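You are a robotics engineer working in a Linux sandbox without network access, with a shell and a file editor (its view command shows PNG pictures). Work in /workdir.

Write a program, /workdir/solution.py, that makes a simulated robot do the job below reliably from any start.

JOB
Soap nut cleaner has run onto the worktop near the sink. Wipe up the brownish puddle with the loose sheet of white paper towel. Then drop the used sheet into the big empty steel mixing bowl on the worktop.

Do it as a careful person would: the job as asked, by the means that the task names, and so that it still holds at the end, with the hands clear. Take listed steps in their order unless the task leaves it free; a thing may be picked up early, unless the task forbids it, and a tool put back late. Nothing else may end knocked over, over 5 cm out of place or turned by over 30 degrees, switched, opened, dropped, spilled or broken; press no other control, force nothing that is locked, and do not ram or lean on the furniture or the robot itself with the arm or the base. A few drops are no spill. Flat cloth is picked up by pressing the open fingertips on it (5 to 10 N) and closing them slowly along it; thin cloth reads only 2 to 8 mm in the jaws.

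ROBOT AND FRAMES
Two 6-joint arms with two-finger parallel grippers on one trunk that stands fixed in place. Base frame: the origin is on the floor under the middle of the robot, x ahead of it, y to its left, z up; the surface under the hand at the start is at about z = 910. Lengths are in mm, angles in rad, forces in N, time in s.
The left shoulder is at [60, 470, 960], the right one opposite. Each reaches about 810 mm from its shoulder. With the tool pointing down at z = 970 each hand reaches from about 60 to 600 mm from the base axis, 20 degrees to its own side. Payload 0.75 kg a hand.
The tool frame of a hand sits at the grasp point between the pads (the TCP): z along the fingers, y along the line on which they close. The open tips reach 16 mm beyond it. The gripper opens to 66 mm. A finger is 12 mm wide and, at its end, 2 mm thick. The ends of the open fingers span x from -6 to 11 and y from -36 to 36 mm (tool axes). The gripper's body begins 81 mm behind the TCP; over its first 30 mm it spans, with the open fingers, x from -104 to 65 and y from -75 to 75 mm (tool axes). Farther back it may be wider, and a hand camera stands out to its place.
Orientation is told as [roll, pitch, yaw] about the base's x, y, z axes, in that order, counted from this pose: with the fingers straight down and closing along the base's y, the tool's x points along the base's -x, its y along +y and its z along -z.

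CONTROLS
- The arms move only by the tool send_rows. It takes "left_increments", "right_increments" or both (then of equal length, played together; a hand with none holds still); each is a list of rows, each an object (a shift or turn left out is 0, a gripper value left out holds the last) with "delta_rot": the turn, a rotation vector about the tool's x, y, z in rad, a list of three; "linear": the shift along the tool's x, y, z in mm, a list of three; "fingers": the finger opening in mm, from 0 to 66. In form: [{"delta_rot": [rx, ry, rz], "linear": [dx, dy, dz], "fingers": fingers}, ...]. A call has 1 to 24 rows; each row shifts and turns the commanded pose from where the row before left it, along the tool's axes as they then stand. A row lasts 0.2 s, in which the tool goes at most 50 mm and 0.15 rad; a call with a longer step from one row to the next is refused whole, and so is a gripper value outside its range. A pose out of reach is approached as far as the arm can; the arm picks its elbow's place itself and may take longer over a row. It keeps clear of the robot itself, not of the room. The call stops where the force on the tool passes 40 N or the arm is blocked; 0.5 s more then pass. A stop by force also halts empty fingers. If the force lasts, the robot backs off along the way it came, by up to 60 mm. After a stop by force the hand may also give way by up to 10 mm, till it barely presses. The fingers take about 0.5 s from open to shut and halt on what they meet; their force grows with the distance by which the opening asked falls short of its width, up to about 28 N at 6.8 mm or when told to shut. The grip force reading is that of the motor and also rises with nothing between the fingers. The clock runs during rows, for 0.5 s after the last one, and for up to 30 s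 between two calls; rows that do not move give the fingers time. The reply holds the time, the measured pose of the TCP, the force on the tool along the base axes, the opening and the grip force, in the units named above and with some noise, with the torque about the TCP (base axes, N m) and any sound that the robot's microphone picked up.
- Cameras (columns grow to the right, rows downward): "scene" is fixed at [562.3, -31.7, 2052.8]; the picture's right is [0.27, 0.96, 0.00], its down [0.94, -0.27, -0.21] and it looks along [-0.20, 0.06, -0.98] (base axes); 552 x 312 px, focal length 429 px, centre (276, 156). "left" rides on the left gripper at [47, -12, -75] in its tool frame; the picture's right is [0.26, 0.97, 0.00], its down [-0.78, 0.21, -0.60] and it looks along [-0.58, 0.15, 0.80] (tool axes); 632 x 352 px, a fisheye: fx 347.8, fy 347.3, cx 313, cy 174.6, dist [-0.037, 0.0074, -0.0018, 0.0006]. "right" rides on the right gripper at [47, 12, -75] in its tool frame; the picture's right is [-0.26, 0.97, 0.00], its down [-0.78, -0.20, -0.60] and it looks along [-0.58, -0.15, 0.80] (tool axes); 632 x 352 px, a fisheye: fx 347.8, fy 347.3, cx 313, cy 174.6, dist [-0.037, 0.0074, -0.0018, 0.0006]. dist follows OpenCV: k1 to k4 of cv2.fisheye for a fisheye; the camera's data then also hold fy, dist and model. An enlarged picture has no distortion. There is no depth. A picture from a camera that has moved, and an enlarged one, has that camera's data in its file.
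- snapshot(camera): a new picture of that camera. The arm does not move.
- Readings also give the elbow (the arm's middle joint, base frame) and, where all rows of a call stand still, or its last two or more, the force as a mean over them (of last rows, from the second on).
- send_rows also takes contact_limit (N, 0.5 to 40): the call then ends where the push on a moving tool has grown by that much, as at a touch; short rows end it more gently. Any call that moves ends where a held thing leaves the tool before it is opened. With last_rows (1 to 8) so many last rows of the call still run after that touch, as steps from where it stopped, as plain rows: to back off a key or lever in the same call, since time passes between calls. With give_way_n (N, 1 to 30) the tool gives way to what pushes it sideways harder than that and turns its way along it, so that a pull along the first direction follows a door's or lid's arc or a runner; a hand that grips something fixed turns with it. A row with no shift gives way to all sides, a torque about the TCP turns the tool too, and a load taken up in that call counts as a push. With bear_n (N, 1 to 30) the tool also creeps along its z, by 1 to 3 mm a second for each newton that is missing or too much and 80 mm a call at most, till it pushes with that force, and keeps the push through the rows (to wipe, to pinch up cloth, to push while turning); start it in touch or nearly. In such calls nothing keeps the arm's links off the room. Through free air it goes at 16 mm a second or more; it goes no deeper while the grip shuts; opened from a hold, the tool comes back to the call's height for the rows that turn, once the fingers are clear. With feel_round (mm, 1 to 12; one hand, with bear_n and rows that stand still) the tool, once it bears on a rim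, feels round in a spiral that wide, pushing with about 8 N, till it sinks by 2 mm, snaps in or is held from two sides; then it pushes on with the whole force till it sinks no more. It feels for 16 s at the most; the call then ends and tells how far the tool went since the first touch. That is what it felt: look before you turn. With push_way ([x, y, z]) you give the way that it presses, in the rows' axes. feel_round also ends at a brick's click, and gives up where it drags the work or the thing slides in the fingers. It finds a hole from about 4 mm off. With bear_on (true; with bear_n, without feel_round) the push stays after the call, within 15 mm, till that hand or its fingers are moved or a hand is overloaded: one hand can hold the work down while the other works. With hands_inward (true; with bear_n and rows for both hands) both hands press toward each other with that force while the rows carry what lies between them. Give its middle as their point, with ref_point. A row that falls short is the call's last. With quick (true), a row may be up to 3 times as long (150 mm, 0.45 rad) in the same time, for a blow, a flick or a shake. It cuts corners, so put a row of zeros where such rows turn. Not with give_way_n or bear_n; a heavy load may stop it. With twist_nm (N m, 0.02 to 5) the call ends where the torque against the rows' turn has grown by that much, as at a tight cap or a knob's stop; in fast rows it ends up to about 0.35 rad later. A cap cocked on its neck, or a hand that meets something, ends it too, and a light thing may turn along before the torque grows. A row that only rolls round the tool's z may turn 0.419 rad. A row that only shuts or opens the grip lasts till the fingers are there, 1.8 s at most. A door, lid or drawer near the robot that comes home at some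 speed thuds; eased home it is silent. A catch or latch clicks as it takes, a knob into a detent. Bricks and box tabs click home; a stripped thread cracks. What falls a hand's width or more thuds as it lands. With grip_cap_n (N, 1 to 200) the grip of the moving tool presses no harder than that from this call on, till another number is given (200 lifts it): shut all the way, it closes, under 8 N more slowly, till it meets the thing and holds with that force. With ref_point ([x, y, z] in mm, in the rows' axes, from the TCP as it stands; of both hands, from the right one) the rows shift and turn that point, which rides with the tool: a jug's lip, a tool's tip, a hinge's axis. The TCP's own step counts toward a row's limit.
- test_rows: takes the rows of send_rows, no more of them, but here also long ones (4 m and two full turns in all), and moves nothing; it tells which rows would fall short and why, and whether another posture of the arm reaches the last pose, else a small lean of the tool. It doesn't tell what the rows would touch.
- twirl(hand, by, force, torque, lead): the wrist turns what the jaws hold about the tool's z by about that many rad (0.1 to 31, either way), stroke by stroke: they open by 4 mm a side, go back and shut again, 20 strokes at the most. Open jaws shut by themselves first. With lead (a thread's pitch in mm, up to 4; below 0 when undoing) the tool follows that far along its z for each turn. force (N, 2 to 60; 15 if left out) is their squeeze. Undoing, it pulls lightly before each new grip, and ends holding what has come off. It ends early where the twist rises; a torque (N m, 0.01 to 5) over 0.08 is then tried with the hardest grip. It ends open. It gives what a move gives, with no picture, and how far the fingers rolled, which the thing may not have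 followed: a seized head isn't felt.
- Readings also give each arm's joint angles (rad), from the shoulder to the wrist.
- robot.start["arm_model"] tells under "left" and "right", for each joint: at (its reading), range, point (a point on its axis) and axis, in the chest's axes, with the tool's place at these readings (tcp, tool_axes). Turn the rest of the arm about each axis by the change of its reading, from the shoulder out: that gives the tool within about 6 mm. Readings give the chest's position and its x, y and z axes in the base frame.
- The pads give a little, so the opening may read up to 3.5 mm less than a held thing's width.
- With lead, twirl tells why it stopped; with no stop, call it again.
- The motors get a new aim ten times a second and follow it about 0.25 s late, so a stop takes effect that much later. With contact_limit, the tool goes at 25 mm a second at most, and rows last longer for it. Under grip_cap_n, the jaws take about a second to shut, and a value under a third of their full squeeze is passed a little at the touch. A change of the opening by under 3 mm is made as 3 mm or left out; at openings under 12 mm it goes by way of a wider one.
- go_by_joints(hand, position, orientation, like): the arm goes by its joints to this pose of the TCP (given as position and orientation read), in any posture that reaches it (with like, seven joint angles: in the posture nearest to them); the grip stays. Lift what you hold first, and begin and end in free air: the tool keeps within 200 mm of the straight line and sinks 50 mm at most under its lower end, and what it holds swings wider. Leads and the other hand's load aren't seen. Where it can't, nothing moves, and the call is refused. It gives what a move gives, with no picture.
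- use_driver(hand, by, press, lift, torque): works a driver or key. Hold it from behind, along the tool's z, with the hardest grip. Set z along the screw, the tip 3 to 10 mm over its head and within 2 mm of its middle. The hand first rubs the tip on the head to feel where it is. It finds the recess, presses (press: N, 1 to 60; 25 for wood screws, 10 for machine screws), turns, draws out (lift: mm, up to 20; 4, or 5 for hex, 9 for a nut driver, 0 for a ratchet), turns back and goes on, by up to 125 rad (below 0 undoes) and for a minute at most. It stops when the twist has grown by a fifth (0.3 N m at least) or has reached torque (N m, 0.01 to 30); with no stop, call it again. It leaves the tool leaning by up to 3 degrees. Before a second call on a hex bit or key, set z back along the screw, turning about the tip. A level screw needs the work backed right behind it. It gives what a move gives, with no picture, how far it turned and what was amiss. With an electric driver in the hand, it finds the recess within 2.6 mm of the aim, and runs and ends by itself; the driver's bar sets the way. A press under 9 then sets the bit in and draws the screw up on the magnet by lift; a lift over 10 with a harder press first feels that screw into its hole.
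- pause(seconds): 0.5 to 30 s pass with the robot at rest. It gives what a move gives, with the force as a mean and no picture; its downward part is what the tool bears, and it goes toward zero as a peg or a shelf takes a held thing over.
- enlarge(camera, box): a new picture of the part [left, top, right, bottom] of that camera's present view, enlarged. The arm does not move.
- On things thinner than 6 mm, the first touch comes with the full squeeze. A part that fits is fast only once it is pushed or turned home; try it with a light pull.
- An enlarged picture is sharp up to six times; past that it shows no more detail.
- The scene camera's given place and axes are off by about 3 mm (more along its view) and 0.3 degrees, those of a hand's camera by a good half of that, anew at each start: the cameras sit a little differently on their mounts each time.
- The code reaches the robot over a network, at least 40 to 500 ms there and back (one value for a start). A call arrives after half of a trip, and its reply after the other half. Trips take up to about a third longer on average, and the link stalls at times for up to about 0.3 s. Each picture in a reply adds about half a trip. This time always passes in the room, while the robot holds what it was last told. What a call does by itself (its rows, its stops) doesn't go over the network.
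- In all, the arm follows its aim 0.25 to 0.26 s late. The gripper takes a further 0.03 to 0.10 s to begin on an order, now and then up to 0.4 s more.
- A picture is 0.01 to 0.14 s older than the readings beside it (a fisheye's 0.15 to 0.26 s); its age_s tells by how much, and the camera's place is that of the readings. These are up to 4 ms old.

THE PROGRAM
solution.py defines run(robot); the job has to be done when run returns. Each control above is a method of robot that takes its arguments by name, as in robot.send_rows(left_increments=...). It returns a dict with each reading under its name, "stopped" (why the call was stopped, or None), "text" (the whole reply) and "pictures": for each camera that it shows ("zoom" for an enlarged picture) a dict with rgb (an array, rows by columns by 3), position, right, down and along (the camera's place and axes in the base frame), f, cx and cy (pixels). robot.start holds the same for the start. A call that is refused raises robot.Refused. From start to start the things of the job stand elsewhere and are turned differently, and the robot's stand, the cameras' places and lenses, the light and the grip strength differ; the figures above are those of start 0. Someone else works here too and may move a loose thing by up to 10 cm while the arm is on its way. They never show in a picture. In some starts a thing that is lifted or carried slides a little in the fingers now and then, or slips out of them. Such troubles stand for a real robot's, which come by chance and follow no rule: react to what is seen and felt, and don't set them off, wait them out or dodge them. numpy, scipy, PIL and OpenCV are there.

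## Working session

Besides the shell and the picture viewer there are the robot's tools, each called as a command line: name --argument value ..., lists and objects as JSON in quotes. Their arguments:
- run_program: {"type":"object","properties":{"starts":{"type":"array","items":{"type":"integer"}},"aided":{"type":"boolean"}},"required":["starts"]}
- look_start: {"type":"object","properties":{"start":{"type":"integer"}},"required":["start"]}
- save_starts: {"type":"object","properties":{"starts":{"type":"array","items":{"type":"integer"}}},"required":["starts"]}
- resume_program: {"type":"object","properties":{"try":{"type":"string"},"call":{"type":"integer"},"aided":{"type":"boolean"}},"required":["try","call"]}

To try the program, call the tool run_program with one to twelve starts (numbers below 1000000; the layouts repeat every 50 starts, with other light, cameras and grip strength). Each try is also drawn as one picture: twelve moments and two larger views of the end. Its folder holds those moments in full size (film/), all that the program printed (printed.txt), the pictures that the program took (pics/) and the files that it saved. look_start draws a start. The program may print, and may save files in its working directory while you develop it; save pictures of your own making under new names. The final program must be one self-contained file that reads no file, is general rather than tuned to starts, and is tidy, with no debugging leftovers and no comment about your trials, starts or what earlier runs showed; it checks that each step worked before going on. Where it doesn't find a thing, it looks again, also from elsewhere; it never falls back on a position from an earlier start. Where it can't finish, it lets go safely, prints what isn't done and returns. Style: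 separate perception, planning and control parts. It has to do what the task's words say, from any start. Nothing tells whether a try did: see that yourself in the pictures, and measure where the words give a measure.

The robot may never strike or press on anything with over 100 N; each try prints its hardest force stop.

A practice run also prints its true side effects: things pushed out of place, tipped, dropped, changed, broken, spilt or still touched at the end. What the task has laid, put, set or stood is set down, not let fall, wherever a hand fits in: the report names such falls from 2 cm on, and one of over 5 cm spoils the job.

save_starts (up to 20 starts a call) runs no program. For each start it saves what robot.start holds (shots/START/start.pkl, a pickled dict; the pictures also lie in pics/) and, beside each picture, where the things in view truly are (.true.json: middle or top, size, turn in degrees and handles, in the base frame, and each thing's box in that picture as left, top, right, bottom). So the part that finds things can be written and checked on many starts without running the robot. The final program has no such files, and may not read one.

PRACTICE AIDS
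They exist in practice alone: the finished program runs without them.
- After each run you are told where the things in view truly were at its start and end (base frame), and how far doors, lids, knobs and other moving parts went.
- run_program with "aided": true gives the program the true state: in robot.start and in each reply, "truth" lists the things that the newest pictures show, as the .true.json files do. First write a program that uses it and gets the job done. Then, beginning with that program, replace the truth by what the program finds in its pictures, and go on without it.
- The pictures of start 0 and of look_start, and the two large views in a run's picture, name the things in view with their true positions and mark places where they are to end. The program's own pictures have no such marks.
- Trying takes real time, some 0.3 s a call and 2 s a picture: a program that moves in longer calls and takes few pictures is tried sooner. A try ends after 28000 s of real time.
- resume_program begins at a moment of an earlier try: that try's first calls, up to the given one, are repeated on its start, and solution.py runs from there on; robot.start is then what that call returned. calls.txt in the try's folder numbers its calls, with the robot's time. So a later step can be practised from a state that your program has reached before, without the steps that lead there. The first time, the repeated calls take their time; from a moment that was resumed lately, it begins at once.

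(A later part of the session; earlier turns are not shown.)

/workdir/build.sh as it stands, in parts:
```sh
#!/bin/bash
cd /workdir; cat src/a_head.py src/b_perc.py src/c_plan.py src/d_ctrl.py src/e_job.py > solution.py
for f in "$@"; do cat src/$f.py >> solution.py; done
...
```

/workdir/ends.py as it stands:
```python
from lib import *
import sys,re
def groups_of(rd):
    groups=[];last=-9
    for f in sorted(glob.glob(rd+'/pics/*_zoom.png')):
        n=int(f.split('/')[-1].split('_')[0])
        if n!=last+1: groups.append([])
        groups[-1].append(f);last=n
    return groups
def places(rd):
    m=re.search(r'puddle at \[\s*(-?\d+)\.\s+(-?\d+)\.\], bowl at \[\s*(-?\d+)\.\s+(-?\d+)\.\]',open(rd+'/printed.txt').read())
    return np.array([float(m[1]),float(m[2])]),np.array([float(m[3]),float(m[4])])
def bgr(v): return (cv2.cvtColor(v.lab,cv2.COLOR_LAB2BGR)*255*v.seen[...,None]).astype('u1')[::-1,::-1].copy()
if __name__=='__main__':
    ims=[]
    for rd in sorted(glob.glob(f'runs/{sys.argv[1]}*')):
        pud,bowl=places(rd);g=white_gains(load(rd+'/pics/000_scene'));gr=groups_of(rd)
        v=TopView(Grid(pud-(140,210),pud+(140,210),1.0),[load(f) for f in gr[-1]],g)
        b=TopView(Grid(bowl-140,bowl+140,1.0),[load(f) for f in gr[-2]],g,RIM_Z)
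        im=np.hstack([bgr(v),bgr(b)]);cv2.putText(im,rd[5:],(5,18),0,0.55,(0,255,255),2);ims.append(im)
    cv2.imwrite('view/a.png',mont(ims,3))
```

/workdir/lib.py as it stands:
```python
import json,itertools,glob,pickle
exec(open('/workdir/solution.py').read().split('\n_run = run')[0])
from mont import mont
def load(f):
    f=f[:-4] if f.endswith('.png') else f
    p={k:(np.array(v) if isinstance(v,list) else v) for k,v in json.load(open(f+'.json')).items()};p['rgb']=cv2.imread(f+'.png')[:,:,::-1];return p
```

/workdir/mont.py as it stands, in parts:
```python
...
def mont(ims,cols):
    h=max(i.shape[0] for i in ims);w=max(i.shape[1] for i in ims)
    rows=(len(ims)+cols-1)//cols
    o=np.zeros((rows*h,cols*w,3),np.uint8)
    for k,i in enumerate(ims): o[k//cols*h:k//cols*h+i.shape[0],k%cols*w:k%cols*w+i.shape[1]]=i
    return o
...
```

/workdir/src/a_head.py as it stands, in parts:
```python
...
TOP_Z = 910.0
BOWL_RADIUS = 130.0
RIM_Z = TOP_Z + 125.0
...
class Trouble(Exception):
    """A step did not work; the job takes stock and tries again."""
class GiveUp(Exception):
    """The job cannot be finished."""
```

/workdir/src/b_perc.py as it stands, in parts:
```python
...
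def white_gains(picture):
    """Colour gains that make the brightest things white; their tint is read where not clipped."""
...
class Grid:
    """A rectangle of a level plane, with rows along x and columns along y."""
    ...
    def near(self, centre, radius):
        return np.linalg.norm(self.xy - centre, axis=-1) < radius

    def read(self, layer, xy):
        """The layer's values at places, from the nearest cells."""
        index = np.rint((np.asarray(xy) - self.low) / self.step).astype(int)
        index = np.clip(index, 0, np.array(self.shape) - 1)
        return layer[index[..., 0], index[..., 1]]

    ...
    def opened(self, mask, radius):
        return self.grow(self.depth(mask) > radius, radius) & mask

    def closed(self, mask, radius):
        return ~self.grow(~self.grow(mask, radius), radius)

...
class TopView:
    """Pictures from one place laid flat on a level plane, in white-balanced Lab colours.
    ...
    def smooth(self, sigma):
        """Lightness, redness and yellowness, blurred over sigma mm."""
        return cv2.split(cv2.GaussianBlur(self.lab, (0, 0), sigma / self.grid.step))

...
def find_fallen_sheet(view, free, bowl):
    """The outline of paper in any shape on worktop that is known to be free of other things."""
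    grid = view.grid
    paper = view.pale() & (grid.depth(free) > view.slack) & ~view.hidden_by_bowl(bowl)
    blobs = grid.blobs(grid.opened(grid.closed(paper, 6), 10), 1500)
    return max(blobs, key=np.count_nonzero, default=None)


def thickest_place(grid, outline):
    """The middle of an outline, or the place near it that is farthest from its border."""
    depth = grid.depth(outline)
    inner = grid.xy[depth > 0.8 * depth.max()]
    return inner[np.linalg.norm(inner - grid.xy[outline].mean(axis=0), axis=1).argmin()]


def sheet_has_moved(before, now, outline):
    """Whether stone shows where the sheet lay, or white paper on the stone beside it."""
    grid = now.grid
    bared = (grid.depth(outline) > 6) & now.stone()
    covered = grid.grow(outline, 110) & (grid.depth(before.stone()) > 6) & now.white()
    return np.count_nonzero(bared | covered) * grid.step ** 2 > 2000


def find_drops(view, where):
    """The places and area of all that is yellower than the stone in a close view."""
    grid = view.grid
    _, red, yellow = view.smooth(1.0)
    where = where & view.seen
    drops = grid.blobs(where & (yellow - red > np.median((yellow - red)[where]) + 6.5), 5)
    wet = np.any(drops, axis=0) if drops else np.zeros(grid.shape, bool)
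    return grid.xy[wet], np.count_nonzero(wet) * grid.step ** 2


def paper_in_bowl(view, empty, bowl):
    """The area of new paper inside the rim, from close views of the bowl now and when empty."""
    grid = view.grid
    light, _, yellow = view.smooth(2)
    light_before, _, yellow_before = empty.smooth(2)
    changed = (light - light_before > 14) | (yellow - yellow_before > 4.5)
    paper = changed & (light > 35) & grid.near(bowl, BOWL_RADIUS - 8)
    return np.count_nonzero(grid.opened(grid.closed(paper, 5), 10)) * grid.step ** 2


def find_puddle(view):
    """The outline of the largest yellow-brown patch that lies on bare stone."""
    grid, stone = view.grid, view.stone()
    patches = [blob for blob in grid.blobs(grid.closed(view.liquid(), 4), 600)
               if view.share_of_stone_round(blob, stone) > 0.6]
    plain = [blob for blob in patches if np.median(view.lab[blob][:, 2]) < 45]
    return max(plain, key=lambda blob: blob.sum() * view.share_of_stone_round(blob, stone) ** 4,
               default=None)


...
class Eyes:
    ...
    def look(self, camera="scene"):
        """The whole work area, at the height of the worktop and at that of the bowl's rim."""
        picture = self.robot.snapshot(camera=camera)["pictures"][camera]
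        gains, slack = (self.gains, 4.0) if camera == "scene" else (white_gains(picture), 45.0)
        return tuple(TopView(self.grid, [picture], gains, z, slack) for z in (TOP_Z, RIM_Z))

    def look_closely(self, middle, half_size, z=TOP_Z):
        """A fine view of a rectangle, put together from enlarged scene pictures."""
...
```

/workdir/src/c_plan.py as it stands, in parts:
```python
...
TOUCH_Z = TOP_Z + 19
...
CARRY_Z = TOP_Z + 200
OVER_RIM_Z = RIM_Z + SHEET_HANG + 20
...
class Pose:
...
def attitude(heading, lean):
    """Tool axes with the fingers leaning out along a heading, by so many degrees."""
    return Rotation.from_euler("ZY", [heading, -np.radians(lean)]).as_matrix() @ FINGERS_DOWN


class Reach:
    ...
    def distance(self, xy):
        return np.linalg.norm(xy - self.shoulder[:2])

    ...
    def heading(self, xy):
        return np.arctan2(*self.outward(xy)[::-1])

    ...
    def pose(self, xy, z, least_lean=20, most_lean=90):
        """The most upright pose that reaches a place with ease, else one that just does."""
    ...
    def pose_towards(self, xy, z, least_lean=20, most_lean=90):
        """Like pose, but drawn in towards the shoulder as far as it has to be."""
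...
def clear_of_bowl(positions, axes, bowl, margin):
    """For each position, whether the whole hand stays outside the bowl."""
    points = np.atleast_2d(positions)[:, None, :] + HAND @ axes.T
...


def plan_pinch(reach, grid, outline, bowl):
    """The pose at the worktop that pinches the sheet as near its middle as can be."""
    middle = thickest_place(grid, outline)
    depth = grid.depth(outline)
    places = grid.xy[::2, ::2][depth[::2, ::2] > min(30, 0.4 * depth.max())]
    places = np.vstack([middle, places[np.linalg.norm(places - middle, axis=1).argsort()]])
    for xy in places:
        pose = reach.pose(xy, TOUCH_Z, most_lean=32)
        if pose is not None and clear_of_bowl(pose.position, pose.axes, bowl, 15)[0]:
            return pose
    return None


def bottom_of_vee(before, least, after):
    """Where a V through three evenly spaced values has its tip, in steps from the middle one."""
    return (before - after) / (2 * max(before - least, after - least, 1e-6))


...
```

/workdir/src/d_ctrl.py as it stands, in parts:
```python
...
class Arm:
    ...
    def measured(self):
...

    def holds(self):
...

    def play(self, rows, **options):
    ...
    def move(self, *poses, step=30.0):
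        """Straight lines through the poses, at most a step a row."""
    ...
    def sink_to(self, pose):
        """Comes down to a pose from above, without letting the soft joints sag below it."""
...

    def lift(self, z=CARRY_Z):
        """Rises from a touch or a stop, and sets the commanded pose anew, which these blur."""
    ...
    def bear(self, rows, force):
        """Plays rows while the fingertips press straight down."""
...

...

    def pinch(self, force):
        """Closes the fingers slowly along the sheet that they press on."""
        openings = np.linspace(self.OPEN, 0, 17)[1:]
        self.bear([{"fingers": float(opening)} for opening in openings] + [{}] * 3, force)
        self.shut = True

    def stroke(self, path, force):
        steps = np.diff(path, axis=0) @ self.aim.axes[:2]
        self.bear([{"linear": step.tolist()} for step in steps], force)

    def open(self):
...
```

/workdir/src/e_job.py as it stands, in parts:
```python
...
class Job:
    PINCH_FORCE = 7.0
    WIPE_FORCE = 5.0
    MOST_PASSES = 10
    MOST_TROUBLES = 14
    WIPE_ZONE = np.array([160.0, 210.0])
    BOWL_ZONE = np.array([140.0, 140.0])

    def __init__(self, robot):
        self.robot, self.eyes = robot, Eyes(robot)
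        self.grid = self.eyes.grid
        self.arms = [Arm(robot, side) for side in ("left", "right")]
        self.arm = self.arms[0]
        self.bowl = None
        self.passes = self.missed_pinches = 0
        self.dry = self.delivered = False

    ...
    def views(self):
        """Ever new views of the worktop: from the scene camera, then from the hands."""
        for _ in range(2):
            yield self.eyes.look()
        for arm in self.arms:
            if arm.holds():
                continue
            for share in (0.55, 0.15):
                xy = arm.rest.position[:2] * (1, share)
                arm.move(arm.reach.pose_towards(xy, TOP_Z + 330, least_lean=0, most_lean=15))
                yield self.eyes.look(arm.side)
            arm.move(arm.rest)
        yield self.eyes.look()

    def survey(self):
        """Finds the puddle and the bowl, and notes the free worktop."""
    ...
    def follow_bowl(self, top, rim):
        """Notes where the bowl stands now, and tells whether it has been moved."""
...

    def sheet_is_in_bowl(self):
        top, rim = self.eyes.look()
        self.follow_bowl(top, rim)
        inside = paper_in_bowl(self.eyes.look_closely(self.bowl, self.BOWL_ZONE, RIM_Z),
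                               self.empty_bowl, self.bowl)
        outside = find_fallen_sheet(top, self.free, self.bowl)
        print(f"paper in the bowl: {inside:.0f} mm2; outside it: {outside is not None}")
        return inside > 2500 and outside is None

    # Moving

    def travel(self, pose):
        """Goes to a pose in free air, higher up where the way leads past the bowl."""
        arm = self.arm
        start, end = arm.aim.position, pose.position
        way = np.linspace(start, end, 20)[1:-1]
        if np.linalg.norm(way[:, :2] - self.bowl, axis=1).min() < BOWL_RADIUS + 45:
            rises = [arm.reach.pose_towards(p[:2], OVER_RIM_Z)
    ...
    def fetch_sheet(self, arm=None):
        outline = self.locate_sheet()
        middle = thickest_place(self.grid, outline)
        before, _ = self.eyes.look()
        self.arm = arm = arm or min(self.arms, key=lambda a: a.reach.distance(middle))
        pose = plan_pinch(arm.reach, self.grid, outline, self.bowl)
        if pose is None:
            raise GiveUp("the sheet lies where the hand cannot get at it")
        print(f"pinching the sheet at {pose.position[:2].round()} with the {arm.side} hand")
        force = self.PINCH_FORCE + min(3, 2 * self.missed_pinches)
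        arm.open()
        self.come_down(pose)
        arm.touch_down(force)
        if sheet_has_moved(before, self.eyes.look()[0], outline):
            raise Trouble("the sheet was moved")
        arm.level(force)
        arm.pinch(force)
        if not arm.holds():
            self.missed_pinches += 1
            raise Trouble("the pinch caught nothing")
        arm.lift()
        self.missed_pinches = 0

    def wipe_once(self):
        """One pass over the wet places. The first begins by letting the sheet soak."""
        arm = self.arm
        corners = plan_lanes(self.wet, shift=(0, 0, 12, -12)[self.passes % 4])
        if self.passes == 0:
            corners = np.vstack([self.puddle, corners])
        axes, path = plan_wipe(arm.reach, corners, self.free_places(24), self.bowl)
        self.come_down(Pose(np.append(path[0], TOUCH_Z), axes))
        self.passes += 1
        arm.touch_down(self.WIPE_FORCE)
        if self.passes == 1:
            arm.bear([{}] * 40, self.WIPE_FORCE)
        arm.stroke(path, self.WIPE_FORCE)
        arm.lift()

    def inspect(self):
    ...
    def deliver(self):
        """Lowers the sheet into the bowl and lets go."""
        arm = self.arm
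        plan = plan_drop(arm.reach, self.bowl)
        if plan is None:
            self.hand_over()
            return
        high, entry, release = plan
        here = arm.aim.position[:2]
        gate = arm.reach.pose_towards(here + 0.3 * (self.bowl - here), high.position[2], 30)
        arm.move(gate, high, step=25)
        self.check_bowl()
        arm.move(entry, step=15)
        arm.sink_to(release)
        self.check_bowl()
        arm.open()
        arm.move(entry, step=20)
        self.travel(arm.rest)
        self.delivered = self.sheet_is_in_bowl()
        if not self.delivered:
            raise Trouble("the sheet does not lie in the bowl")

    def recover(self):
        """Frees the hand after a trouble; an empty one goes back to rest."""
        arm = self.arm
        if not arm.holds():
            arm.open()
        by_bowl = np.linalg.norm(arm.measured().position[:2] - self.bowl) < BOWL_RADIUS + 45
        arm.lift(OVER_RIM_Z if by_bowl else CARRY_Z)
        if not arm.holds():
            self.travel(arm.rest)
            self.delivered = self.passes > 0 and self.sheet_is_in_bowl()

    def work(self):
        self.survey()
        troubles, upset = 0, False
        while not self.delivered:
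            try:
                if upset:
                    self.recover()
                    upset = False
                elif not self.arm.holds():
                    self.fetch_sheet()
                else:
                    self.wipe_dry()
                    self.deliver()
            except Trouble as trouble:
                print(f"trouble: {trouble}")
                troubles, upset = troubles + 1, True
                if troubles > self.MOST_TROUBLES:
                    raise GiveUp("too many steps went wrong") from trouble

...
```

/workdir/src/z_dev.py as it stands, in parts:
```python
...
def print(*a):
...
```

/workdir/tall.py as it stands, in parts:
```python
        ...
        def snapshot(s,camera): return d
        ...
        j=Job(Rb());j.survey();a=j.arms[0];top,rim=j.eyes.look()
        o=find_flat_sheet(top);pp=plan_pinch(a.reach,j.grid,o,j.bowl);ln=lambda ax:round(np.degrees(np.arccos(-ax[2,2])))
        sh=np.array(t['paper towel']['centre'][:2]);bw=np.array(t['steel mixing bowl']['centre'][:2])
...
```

```bash
cd /workdir; sed -n '/injected slip/,/after 1 passes/p' runs/014_start16/dev_log.txt | cut -c1-130 | head -48; ls runs/014_start50/pics | grep -v json | head -12; python3 - <<'E'
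from ends import *
ims=[]
for r in ('014_start17','014_start18'):
    rd='runs/'+r;pud,bowl=places(rd);g=white_gains(load(rd+'/pics/000_scene'));gr=groups_of(rd)
    v=TopView(Grid(pud-(170,330),pud+(170,210),0.85),[load(f) for f in gr[-1]+gr[-2]]+[load(sorted(glob.glob(rd+'/pics/*scene.png'))[-1])],g);ims.append(bgr(v))
    ims.append(cv2.imread(sorted(glob.glob(rd+'/pics/*left.png'))[-1]))
f=sorted(glob.glob('runs/014_start50/pics/*left.png'))[1];p=load(f);ims.append(cv2.imread(f))
ims.append(bgr(TopView(Grid((100,-650),(900,700),2.0),[p],white_gains(p),RIM_Z)))
cv2.imwrite('view/a.png',mont(ims,2))
E
```

```text
injected slip at [338.  97. 949.]
  #29 send l n=1 b= t=61.3 p=[337.9, 39.7, 994.8] F=[-0.4, 1.8, -8.6] w=0.0 g=26.3 
trouble: the sheet has left the fingers
  #30 send l n=5 b= t=63.3 p=[337.8, 39.9, 997.2] F=[-2.8, 2.3, -9.4] w=66.1 g=0.0 
  #31 send l n=6 b= t=65.2 p=[335.0, 41.4, 1109.7] F=[-3.7, 4.4, -10.0] w=66.1 g=0.1 
  #32 go_b l n=0 b= t=66.0 p=[336.7, 40.9, 1104.1] F=[-9.7, 12.3, -7.5] w=66.1 g=0.1 
  #33 send l n=15 b= t=69.6 p=[300.4, 468.5, 1155.2] F=[-7.3, -1.3, -11.7] w=66.1 g=0.0 
paper in the bowl: 0 mm2; outside it: True
pinching the sheet at [340.  58.] with the left hand
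  #39 send l n=14 b= t=74.4 p=[339.4, 59.7, 1101.1] F=[-11.7, 16.4, -12.6] w=66.1 g=0.1 
  #41 send l n=9 b= t=77.2 p=[339.5, 58.6, 949.6] F=[1.8, -3.8, 6.9] w=66.1 g=0.0 
  #42 send l n=6 b=7.0 t=79.0 p=[339.9, 58.4, 931.0] F=[2.7, -4.2, 7.4] w=66.1 g=0.0 
  #43 send l n=6 b=7.0 t=80.8 p=[340.8, 57.3, 930.7] F=[0.1, 0.0, 12.2] w=65.8 g=0.0 
  #45 send l n=7 b=7.0 t=83.0 p=[341.9, 58.0, 931.0] F=[0.5, -2.4, 13.2] w=65.8 g=0.1 
  #46 send l n=9 b=7.0 t=85.4 p=[340.0, 56.7, 932.6] F=[1.1, -1.1, 11.1] w=66.1 g=0.0 
  #47 send l n=8 b=7.0 t=87.6 p=[341.6, 57.0, 930.3] F=[2.9, -2.4, 14.2] w=65.8 g=0.0 
  #48 send l n=19 b=7.0 t=89.7 p=[341.5, 56.5, 930.5] F=[-0.3, 0.6, 0.3] w=46.5 g=0.4 stopped in row 4 (left hand): the held thing
trouble: stopped in row 4 (left hand): the held thing left the tool; the commanded pose is now the measured one
  #49 send l n=5 b= t=91.9 p=[341.9, 56.6, 930.6] F=[4.1, -3.4, 4.1] w=65.8 g=0.0 
  #50 send l n=9 b= t=94.3 p=[341.9, 58.7, 1105.2] F=[-8.4, 11.7, -10.3] w=66.1 g=0.1 
  #51 go_b l n=0 b= t=95.1 p=[341.8, 58.4, 1105.0] F=[-4.5, 9.2, -3.2] w=66.1 g=0.0 
  #52 send l n=14 b= t=98.6 p=[304.5, 468.0, 1150.4] F=[0.4, -1.3, -10.8] w=66.1 g=0.1 
paper in the bowl: 0 mm2; outside it: True
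pinching the sheet at [352.  54.] with the left hand
  #58 send l n=15 b= t=103.8 p=[350.6, 57.8, 1101.1] F=[-11.3, 17.9, -10.3] w=66.1 g=0.1 
  #60 send l n=9 b= t=106.6 p=[351.8, 55.5, 948.4] F=[2.4, -3.7, 8.1] w=66.1 g=0.0 
  #61 send l n=6 b=7.0 t=108.4 p=[352.1, 54.4, 931.0] F=[3.2, -3.9, 9.8] w=66.1 g=0.0 
  #62 send l n=6 b=7.0 t=110.2 p=[352.2, 54.0, 930.9] F=[4.0, -3.8, 13.4] w=65.8 g=0.1 
  #64 send l n=7 b=7.0 t=112.5 p=[353.4, 54.5, 931.0] F=[3.2, -5.1, 11.7] w=66.1 g=0.1 
  #65 send l n=9 b=7.0 t=114.8 p=[351.8, 52.9, 932.5] F=[-2.2, 3.5, 10.3] w=65.8 g=0.2 
  #66 send l n=8 b=7.0 t=117.1 p=[353.5, 53.2, 930.4] F=[3.1, -5.1, 14.8] w=65.8 g=0.0 
  #67 send l n=19 b=7.0 t=122.1 p=[352.7, 52.3, 930.3] F=[-0.5, -1.8, 11.8] w=2.4 g=33.2 
  #68 send l n=9 b= t=124.5 p=[353.4, 55.8, 1088.6] F=[-8.5, 12.9, -12.4] w=2.4 g=33.0 
  #69 go_b l n=0 b= t=125.4 p=[352.7, 53.4, 1101.4] F=[-12.4, 19.6, -13.4] w=2.4 g=33.2 
  #70 send l n=13 b= t=128.6 p=[342.5, 436.4, 1103.8] F=[12.4, -2.3, 5.8] w=2.4 g=33.1 
after 1 passes, 1271 mm2 of liquid are left
000_left.png
000_right.png
000_scene.png
001_scene.png
002_scene.png
004_left.png
005_zoom.png
006_zoom.png
007_scene.png
008_scene.png
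010_left.png
011_scene.png
```

View /workdir/view/a.png

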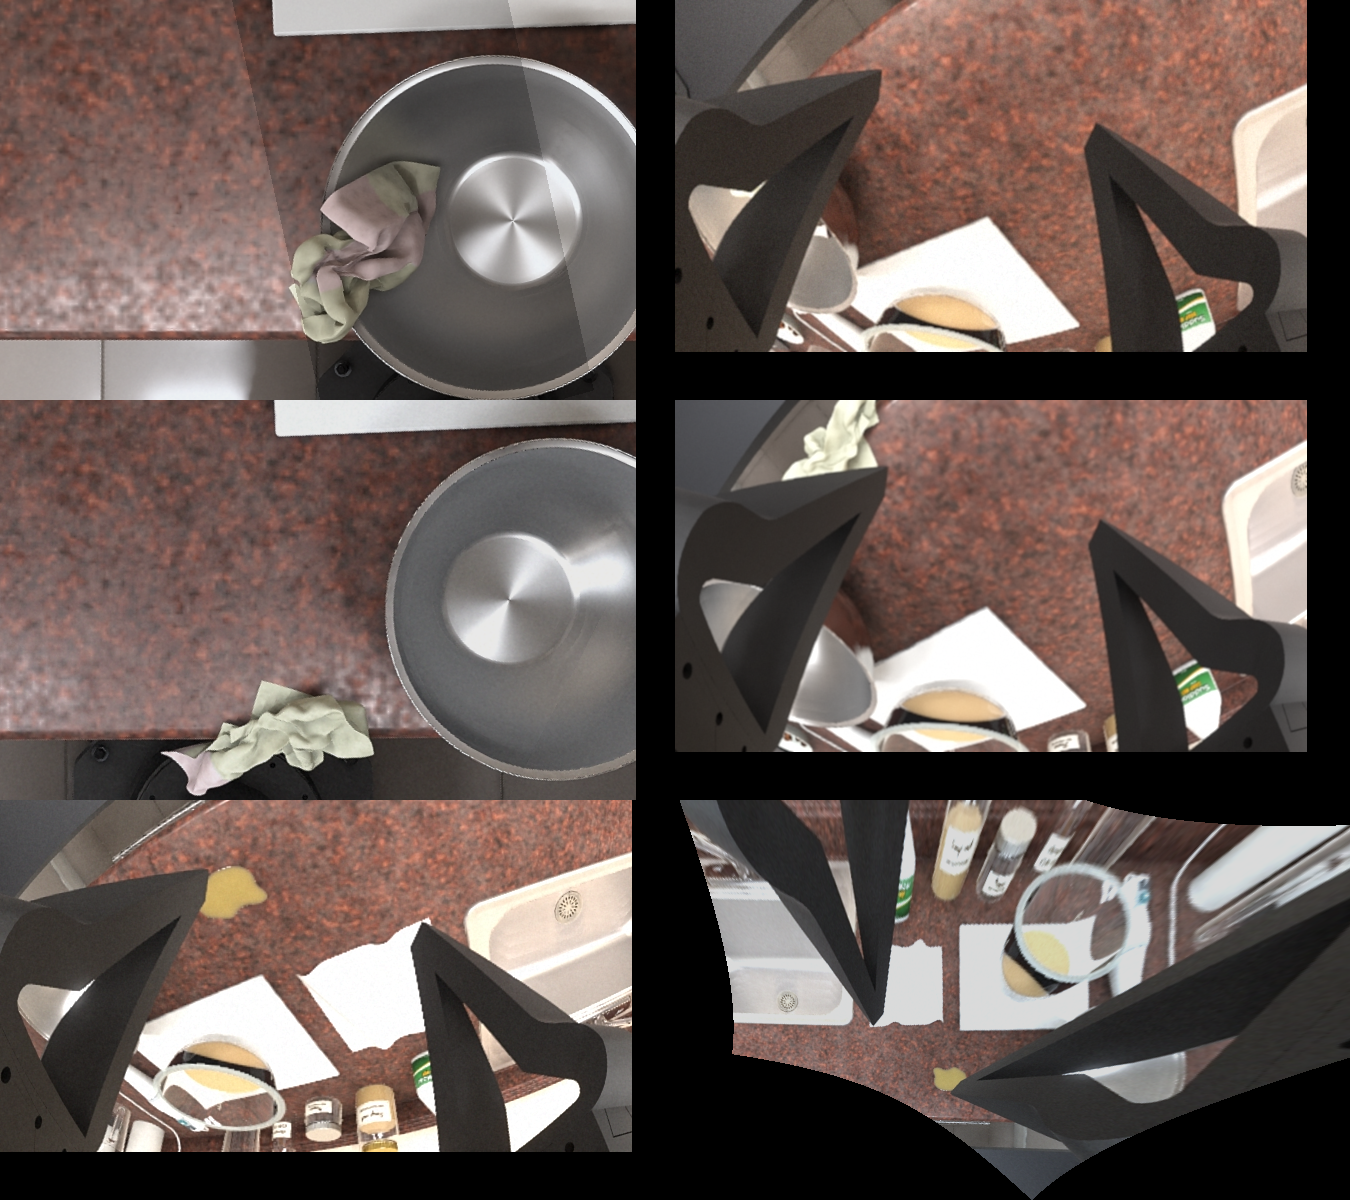

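```bash
cd /workdir && python3 - <<'E'
def sub(f,a,b):
    s=open(f).read(); assert s.count(a)==1,(f,a,s.count(a)); open(f,'w').write(s.replace(a,b))
def cut(f,a,b,new):
    s=open(f).read(); i=s.index(a); j=s.index(b,i); open(f,'w').write(s[:i]+new+s[j:])
P,C,D,J='src/b_perc.py','src/c_plan.py','src/d_ctrl.py','src/e_job.py'
cut(P,"def paper_in_bowl","def find_puddle",'''def find_new_paper(view, empty):
    """The outline of paper in a close view of the bowl, beside one of the bowl when empty."""
    light, red, yellow = view.smooth(2)
    light_before, red_before, yellow_before = empty.smooth(2)
    changed = (light - light_before > 14) | (yellow - yellow_before > 4.5) | (red_before - red > 6)
    return view.grid.opened(view.grid.closed(changed & (light > 35), 5), 10)


def find_perch(grid, paper, bowl):
    """The place on the rim across which paper lies, if there is one."""
    angles = np.radians(np.arange(360))
    spokes = np.column_stack([np.cos(angles), np.sin(angles)])
    inside, outside = (grid.read(paper, bowl + (BOWL_RADIUS + by) * spokes) for by in (-14, 8))
    if np.count_nonzero(inside & outside) < 6:
        return None
    spoke = spokes[inside & outside].mean(axis=0)
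    return bowl + BOWL_RADIUS * spoke / np.linalg.norm(spoke)


''')
cut(C,"def plan_pinch","def bottom_of_vee",'''def plan_pinch(reach, grid, outline, free, bowl):
    """The pose that pinches the sheet near its middle, with both fingertips on free worktop."""
    middle, depth = thickest_place(grid, outline), grid.depth(outline)
    xy = np.vstack([middle, grid.xy[::3, ::3][depth[::3, ::3] > min(30, 0.4 * depth.max())]])
    places = np.column_stack([xy, np.full(len(xy), TOUCH_Z)])
    plans = []
    for lean, swing in product(range(20, 41, 4), (0, -25, 25, -50, 50)):
        axes = attitude(reach.heading(middle) + np.radians(swing), lean)
        stretch = reach.stretch(places, axes)
        fingertips = xy[:, None] + np.outer((-42, 42), axes[:2, 1])
        usable = ((stretch <= reach.UTMOST) & grid.read(free, fingertips).all(axis=1)
                  & clear_of_bowl(places, axes, bowl, 15))
        costs = (np.linalg.norm(xy - middle, axis=1) + 300 * np.maximum(stretch - reach.EASY, 0)
                 + 0.5 * lean + 2 * max(lean - 32, 0) + 0.3 * abs(swing))
        if usable.any():
            plans.append((costs[usable].min(), Pose(places[usable][costs[usable].argmin()], axes)))
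    if not plans:
        raise GiveUp("the sheet lies where the hand cannot get at it")
    return min(plans, key=lambda plan: plan[0])[1]


''')
sub(D,'''        for _ in range(2):
            above = self.measured().position[2] - pose.position[2]
            if above > 6:
''','''        for _ in range(3):
            above = self.measured().position[2] - pose.position[2]
            if above > 5:
''')
cut(D,"    def pinch(self","    def stroke",'''    def pinch(self, force=None):
        """Closes the fingers slowly; with a force, along the sheet that they press on."""
        rows = [{"fingers": float(width)} for width in np.linspace(self.OPEN, 0, 17)[1:]] + [{}] * 3
        if force:
            self.bear(rows, force)
        else:
            self.play(rows)
        self.shut = True

''')
sub(J,"        self.bowl = None\n","        self.bowl = self.perch = None\n")
cut(J,"    def sheet_is_in_bowl","    # Moving",'''    def check_delivery(self):
        """Looks whether the sheet lies in the bowl, and all of it."""
        top, rim = self.eyes.look()
        self.follow_bowl(top, rim)
        view = self.eyes.look_closely(self.bowl, self.BOWL_ZONE, RIM_Z)
        paper = find_new_paper(view, self.empty_bowl)
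        inside = view.grid.area(paper & view.grid.near(self.bowl, BOWL_RADIUS - 8))
        self.perch = find_perch(view.grid, paper, self.bowl)
        beside = find_fallen_sheet(top, self.free, self.bowl)
        self.delivered = inside > 2500 and self.perch is None and beside is None
        print(f"paper in the bowl: {inside:.0f} mm2, on its rim: {self.perch is not None}, "
              f"on the worktop: {beside is not None}")

''')
sub(P,'''    def read(self, layer, xy):''','''    def area(self, mask):
        return np.count_nonzero(mask) * self.step ** 2

    def read(self, layer, xy):''')
sub(P,"np.count_nonzero(bared | covered) * grid.step ** 2 > 2000","grid.area(bared | covered) > 2000")
sub(P,"grid.xy[wet], np.count_nonzero(wet) * grid.step ** 2","grid.xy[wet], grid.area(wet)")
sub(J,"BOWL_ZONE = np.array([140.0, 140.0])","BOWL_ZONE = np.array([160.0, 160.0])")
sub(J,'''        pose = plan_pinch(arm.reach, self.grid, outline, self.bowl)
        if pose is None:
            raise GiveUp("the sheet lies where the hand cannot get at it")
''','''        pose = plan_pinch(arm.reach, self.grid, outline, self.free, self.bowl)
''')
sub(J,'''        arm.pinch(force)
        if not arm.holds():
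            self.missed_pinches += 1
            raise Trouble("the pinch caught nothing")
        arm.lift()
        self.missed_pinches = 0
''','''        arm.pinch(force)
        self.lift_sheet(CARRY_Z)

    def pluck_sheet(self):
        """Takes the sheet off the bowl's rim, with the fingertips just over the steel."""
        perch, self.perch = self.perch, None
        self.arm = arm = min(self.arms, key=lambda a: a.reach.distance(perch))
        print(f"plucking the sheet off the rim at {perch.round()} with the {arm.side} hand")
        height = RIM_Z + (TOUCH_Z - TOP_Z) + 2 - 3 * min(self.missed_pinches, 2)
        arm.open()
        self.travel(arm.reach.pose_towards(perch, OVER_RIM_Z))
        arm.sink_to(arm.reach.pose_towards(perch, height, most_lean=40))
        arm.pinch()
        self.lift_sheet(OVER_RIM_Z)

    def lift_sheet(self, z):
        if not self.arm.holds():
            self.missed_pinches += 1
            raise Trouble("the pinch caught nothing")
        self.arm.lift(z)
        self.missed_pinches = 0
''')
sub(J,'''        self.delivered = self.sheet_is_in_bowl()
''','''        self.check_delivery()
''')
sub(J,'''            self.delivered = self.passes > 0 and self.sheet_is_in_bowl()
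''','''            if self.passes:
                self.check_delivery()
''')
sub(J,'''                elif not self.arm.holds():
                    self.fetch_sheet()
''','''                elif self.perch is not None:
                    self.pluck_sheet()
                elif not self.arm.holds():
                    self.fetch_sheet()
''')
E
./build.sh; sed -i 's/plan_pinch(a.reach,j.grid,o,j.bowl)/plan_pinch(a.reach,j.grid,o,j.free,j.bowl)/; s/.round(),.bowl.,(j.bowl-bw)/.round(),ln(pp.axes),"bowl",(j.bowl-bw)/' tall.py; time python3 tall.py $(seq 0 19) | cut -c1-60
cat > tbowl.py <<'E'
from ends import *
for rd in sorted(glob.glob('runs/01[34]*')):
    try:
        pud,bowl=places(rd);g=white_gains(load(rd+'/pics/000_scene'));gr=groups_of(rd)
        G=Grid(bowl-160,bowl+160,1.0)
        e,b=(TopView(G,[load(f) for f in x]+[load(rd+'/pics/000_scene' if x is gr[0] else sorted(glob.glob(rd+'/pics/*scene.png'))[-1])],g,RIM_Z) for x in (gr[0],gr[-2]))
        m=find_new_paper(b,e);print(rd[5:],G.area(m&G.near(bowl,122)),G.area(m&~G.near(bowl,135)),find_perch(G,m,bowl))
    except Exception as x: print(rd,x)
E
python3 tbowl.py
cat > src/z_exp.py <<'E'


def run(robot):
    job = Job(robot); job.survey()
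    for arm in job.arms:
        for y in (300, 170, 50):
            arm.move(arm.reach.pose_towards(np.array([250, y * np.sign(arm.reach.shoulder[1])]), TOP_Z + 330, least_lean=0, most_lean=15))
            robot.snapshot(camera=arm.side)
        arm.move(arm.rest)
E
./build.sh z_exp
```

```text
0 sheet [-3. -2.] 28 bowl [ 0. -4.] pud [-0. -4.] free 1.00 
1 sheet [-3. 12.] 32 bowl [-5.  7.] pud [-4. 11.] free 1.00 
2 sheet [-17.   2.] 20 bowl [-2. -1.] pud [-4. -2.] free 1.0
3 sheet [9. 2.] 20 bowl [8. 0.] pud [9. 2.] free 1.00 ghost 
4 sheet [-11.   0.] 24 bowl [-6. -4.] pud [-5. -0.] free 1.0
5 sheet [ 5. -2.] 32 bowl [ 0. -9.] pud [ 2. -3.] free 1.00 
6 sheet [3. 2.] 28 bowl [-4.  0.] pud [0. 3.] free 1.00 ghos
7 sheet [3. 2.] 28 bowl [ 0. -1.] pud [0. 1.] free 1.00 ghos
8 sheet [-7. -2.] 20 bowl [-8. -2.] pud [-8. -1.] free 1.00 
9 sheet [3. 2.] 24 bowl [ 4. -6.] pud [ 4. -1.] free 1.00 gh
10 sheet [9. 2.] 24 bowl [8. 0.] pud [7. 1.] free 1.00 ghost
11 sheet [-1.  6.] 20 bowl [0. 4.] pud [-1.  5.] free 1.00 g
12 sheet [-1.  4.] 20 bowl [ 3. -2.] pud [ 1. -2.] free 1.00
13 sheet [5. 2.] 20 bowl [ 4. -6.] pud [3. 0.] free 1.00 gho
14 sheet [7. 0.] 20 bowl [2. 0.] pud [6. 1.] free 1.00 ghost
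15 sheet [-3.  2.] 20 bowl [ 3. -2.] pud [ 1. -3.] free 1.00
16 sheet [1. 0.] 20 bowl [-4. -1.] pud [-2. -0.] free 1.00 g
17 sheet [9. 2.] 32 bowl [ 7. -3.] pud [7. 1.] free 1.00 gho
18 sheet [1. 0.] 32 bowl [ 5. -1.] pud [ 3. -0.] free 1.00 g
19 sheet [-1.  6.] 24 bowl [1. 5.] pud [0. 6.] free 1.00 gho
013_start10 7760.0 0.0 None
013_start101 9786.0 0.0 None
013_start11 11211.0 0.0 None
013_start115 5681.0 0.0 None
013_start117 9883.0 0.0 None
013_start3 25793.0 0.0 None
013_start4 17466.0 0.0 None
013_start5 10363.0 0.0 None
013_start6 9449.0 0.0 None
013_start69 11051.0 0.0 None
013_start8 9416.0 0.0 None
013_start9 10349.0 0.0 None
014_start13 16711.0 0.0 None
014_start14 6318.0 0.0 None
014_start15 5400.0 0.0 None
014_start16 14571.0 0.0 None
014_start17 4523.0 2018.0 [340.90824606 -56.0167964 ]
014_start18 0.0 317.0 None
014_start19 19991.0 0.0 None
014_start50 43085.0 18470.0 [ 667.90484349 -207.98604376]
014_start52 13358.0 0.0 None
014_start53 15783.0 0.0 None
014_start54 0.0 0.0 None
014_start55 15714.0 0.0 None
real	0m22.706s
user	0m20.919s
sys	0m1.684s
```

run_program --starts '[50,2,101,115]'

```text
start 50: the program ran to its end; ended at 18 s after 17 calls; force stops 0; side effects: none; picture: runs/015_start50/film.png
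truly, at the start (base frame, mm): paper towel middle [655.0, 234.0, 914.0], its own corners [[535.0, 334.0, 910.0], [547.0, 123.0, 914.0], [772.0, 134.0, 911.0], [759.0, 353.0, 910.0]], 96% lying open; steel mixing bowl middle [380.0, -176.0, 972.0], turned 96.0 degrees; whipping disc middle [547.0, -343.0, 942.0], turned to -0.0 degrees (shut 0.0, open 360.0); soap nut middle [591.0, -615.0, 923.0], turned -90.0 degrees; soap nut middle [603.0, -602.0, 923.0], turned -90.0 degrees; soap nut middle [611.0, -623.0, 923.0], turned -90.0 degrees; blender foot middle [624.0, -343.0, 941.0], turned -90.0 degrees; soap nut middle [601.0, -641.0, 922.0], turned -90.0 degrees; soap nut middle [625.0, -600.0, 923.0], turned -90.0 degrees; soap nut dish middle [630.0, -610.0, 925.0], turned -90.0 degrees; soap nut middle [636.0, -613.0, 923.0], turned -90.0 degrees; soap nut middle [653.0, -591.0, 923.0], turned -90.0 degrees; soap nut middle [626.0, -648.0, 922.0], turned -90.0 degrees; soap nut middle [641.0, -634.0, 923.0], turned -90.0 degrees
truly, at the end (base frame, mm): paper towel middle [655.0, 234.0, 914.0], its own corners [[535.0, 334.0, 910.0], [547.0, 123.0, 914.0], [772.0, 134.0, 911.0], [759.0, 353.0, 910.0]], 96% lying open; steel mixing bowl middle [380.0, -176.0, 972.0], turned 96.0 degrees; whipping disc middle [547.0, -343.0, 942.0], turned to -0.0 degrees (shut 0.0, open 360.0); soap nut middle [591.0, -615.0, 923.0], turned -90.0 degrees; soap nut middle [603.0, -602.0, 923.0], turned -90.0 degrees; blender foot middle [624.0, -343.0, 941.0], turned -90.0 degrees; soap nut middle [611.0, -623.0, 923.0], turned -90.0 degrees; soap nut middle [601.0, -641.0, 922.0], turned -90.0 degrees; soap nut middle [625.0, -600.0, 923.0], turned -90.0 degrees; soap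 nut dish middle [630.0, -610.0, 925.0], turned -90.0 degrees; soap nut middle [636.0, -613.0, 923.0], turned -90.0 degrees; soap nut middle [653.0, -591.0, 923.0], turned -90.0 degrees; soap nut middle [626.0, -648.0, 922.0], turned -90.0 degrees
truly, parts that move: whipping disc turns from 0 (shut) to 360 (open) degrees: -0 at the start, -0 to -0 on the way, -0 at the end
puddle at [391.  98.], bowl at [ 376. -180.]

start 2: the program ran to its end; ended at 22 s after 17 calls; force stops 0; side effects: none; picture: runs/015_start2/film.png
truly, at the start (base frame, mm): paper towel middle [655.0, 284.0, 914.0], its own corners [[535.0, 384.0, 910.0], [547.0, 173.0, 914.0], [772.0, 184.0, 911.0], [759.0, 403.0, 910.0]], 96% lying open; steel mixing bowl middle [380.0, -85.0, 972.0], turned 173.0 degrees; soap nut middle [591.0, -565.0, 923.0], turned -90.0 degrees; soap nut middle [603.0, -552.0, 923.0], turned -90.0 degrees; soap nut middle [601.0, -591.0, 922.0], turned -90.0 degrees; soap nut middle [611.0, -573.0, 923.0], turned -90.0 degrees; soap nut middle [625.0, -550.0, 923.0], turned -90.0 degrees; soap nut dish middle [630.0, -560.0, 925.0], turned -90.0 degrees; soap nut middle [636.0, -563.0, 923.0], turned -90.0 degrees; soap nut middle [626.0, -598.0, 922.0], turned -90.0 degrees; soap nut middle [641.0, -584.0, 923.0], turned -90.0 degrees; soap nut middle [653.0, -541.0, 923.0], turned -90.0 degrees; blender foot middle [624.0, -293.0, 941.0], turned -90.0 degrees; soap nut middle [676.0, -548.0, 923.0], turned -90.0 degrees
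truly, at the end (base frame, mm): paper towel middle [655.0, 284.0, 914.0], its own corners [[535.0, 384.0, 910.0], [547.0, 173.0, 914.0], [772.0, 184.0, 911.0], [759.0, 403.0, 910.0]], 96% lying open; steel mixing bowl middle [380.0, -85.0, 972.0], turned 173.0 degrees; soap nut middle [591.0, -565.0, 923.0], turned -90.0 degrees; soap nut middle [603.0, -552.0, 923.0], turned -90.0 degrees; soap nut middle [601.0, -591.0, 922.0], turned -90.0 degrees; soap nut middle [611.0, -573.0, 923.0], turned -90.0 degrees; soap nut middle [625.0, -550.0, 923.0], turned -90.0 degrees; soap nut dish middle [630.0, -560.0, 925.0], turned -90.0 degrees; soap nut middle [636.0, -563.0, 923.0], turned -90.0 degrees; soap nut middle [626.0, -598.0, 922.0], turned -90.0 degrees; soap nut middle [641.0, -584.0, 923.0], turned -90.0 degrees; soap nut middle [653.0, -541.0, 923.0], turned -90.0 degrees; blender foot middle [624.0, -293.0, 941.0], turned -90.0 degrees
truly, parts that move: whipping disc turns from 0 (shut) to 360 (open) degrees: -0 at the start, -0 to -0 on the way, -0 at the end
puddle at [387. 145.], bowl at [378. -86.]

start 101: the program ran to its end; ended at 22 s after 17 calls; force stops 0; side effects: none; picture: runs/015_start101/film.png
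truly, at the start (base frame, mm): paper towel middle [655.0, 184.0, 914.0], its own corners [[535.0, 284.0, 910.0], [547.0, 73.0, 914.0], [772.0, 84.0, 911.0], [759.0, 303.0, 910.0]], 96% lying open; steel mixing bowl middle [381.0, -237.0, 972.0], turned -5.0 degrees; whipping disc middle [547.0, -393.0, 942.0], turned to -0.0 degrees (shut 0.0, open 360.0); blender foot middle [624.0, -393.0, 941.0], turned -90.0 degrees; soap nut middle [591.0, -665.0, 923.0], turned -90.0 degrees; soap nut middle [603.0, -652.0, 923.0], turned -90.0 degrees; soap nut middle [625.0, -650.0, 923.0], turned -90.0 degrees; soap nut middle [611.0, -673.0, 923.0], turned -90.0 degrees; soap nut middle [601.0, -691.0, 922.0], turned -90.0 degrees; soap nut dish middle [630.0, -660.0, 925.0], turned -90.0 degrees
truly, at the end (base frame, mm): paper towel middle [655.0, 184.0, 914.0], its own corners [[535.0, 284.0, 910.0], [547.0, 73.0, 914.0], [772.0, 84.0, 911.0], [759.0, 303.0, 910.0]], 96% lying open; steel mixing bowl middle [381.0, -237.0, 972.0], turned -5.0 degrees; whipping disc middle [547.0, -393.0, 942.0], turned to -0.0 degrees (shut 0.0, open 360.0); blender foot middle [624.0, -393.0, 941.0], turned -90.0 degrees; soap nut middle [591.0, -665.0, 923.0], turned -90.0 degrees; soap nut middle [603.0, -652.0, 923.0], turned -90.0 degrees; soap nut middle [625.0, -650.0, 923.0], turned -90.0 degrees; soap nut middle [611.0, -673.0, 923.0], turned -90.0 degrees; soap nut middle [601.0, -691.0, 922.0], turned -90.0 degrees
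truly, parts that move: whipping disc turns from 0 (shut) to 360 (open) degrees: -0 at the start, -0 to -0 on the way, -0 at the end
puddle at [386.  49.], bowl at [ 378. -238.]

start 115: the program ran to its end; ended at 22 s after 17 calls; force stops 0; side effects: none; picture: runs/015_start115/film.png
truly, at the start (base frame, mm): paper towel middle [605.0, 234.0, 914.0], its own corners [[485.0, 334.0, 910.0], [497.0, 123.0, 914.0], [722.0, 134.0, 911.0], [709.0, 353.0, 910.0]], 96% lying open; steel mixing bowl middle [337.0, -154.0, 972.0], turned 87.0 degrees; whipping disc middle [497.0, -343.0, 942.0], turned to -0.0 degrees (shut 0.0, open 360.0); soap nut middle [541.0, -615.0, 923.0], turned -90.0 degrees; soap nut middle [553.0, -602.0, 923.0], turned -90.0 degrees; blender foot middle [574.0, -343.0, 941.0], turned -90.0 degrees; soap nut middle [561.0, -623.0, 923.0], turned -90.0 degrees; soap nut middle [575.0, -600.0, 923.0], turned -90.0 degrees; soap nut middle [551.0, -641.0, 922.0], turned -90.0 degrees; soap nut dish middle [580.0, -610.0, 925.0], turned -90.0 degrees; soap nut middle [586.0, -613.0, 923.0], turned -90.0 degrees; soap nut middle [603.0, -591.0, 923.0], turned -90.0 degrees; soap nut middle [576.0, -648.0, 922.0], turned -90.0 degrees; soap nut middle [591.0, -634.0, 923.0], turned -90.0 degrees; soap nut middle [626.0, -598.0, 923.0], turned -90.0 degrees
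truly, at the end (base frame, mm): paper towel middle [605.0, 234.0, 914.0], its own corners [[485.0, 334.0, 910.0], [497.0, 123.0, 914.0], [722.0, 134.0, 911.0], [709.0, 353.0, 910.0]], 96% lying open; steel mixing bowl middle [337.0, -154.0, 972.0], turned 87.0 degrees; whipping disc middle [497.0, -343.0, 942.0], turned to -0.0 degrees (shut 0.0, open 360.0); soap nut middle [541.0, -615.0, 923.0], turned -90.0 degrees; soap nut middle [553.0, -602.0, 923.0], turned -90.0 degrees; blender foot middle [574.0, -343.0, 941.0], turned -90.0 degrees; soap nut middle [561.0, -623.0, 923.0], turned -90.0 degrees; soap nut middle [575.0, -600.0, 923.0], turned -90.0 degrees; soap nut middle [551.0, -641.0, 922.0], turned -90.0 degrees; soap nut dish middle [580.0, -610.0, 925.0], turned -90.0 degrees; soap nut middle [586.0, -613.0, 923.0], turned -90.0 degrees; soap nut middle [603.0, -591.0, 923.0], turned -90.0 degrees; soap nut middle [576.0, -648.0, 922.0], turned -90.0 degrees; soap nut middle [591.0, -634.0, 923.0], turned -90.0 degrees; soap nut middle [626.0, -598.0, 923.0], turned -90.0 degrees
truly, parts that move: whipping disc turns from 0 (shut) to 360 (open) degrees: -0 at the start, -0 to -0 on the way, -0 at the end
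puddle at [340. 101.], bowl at [ 332. -152.]
```

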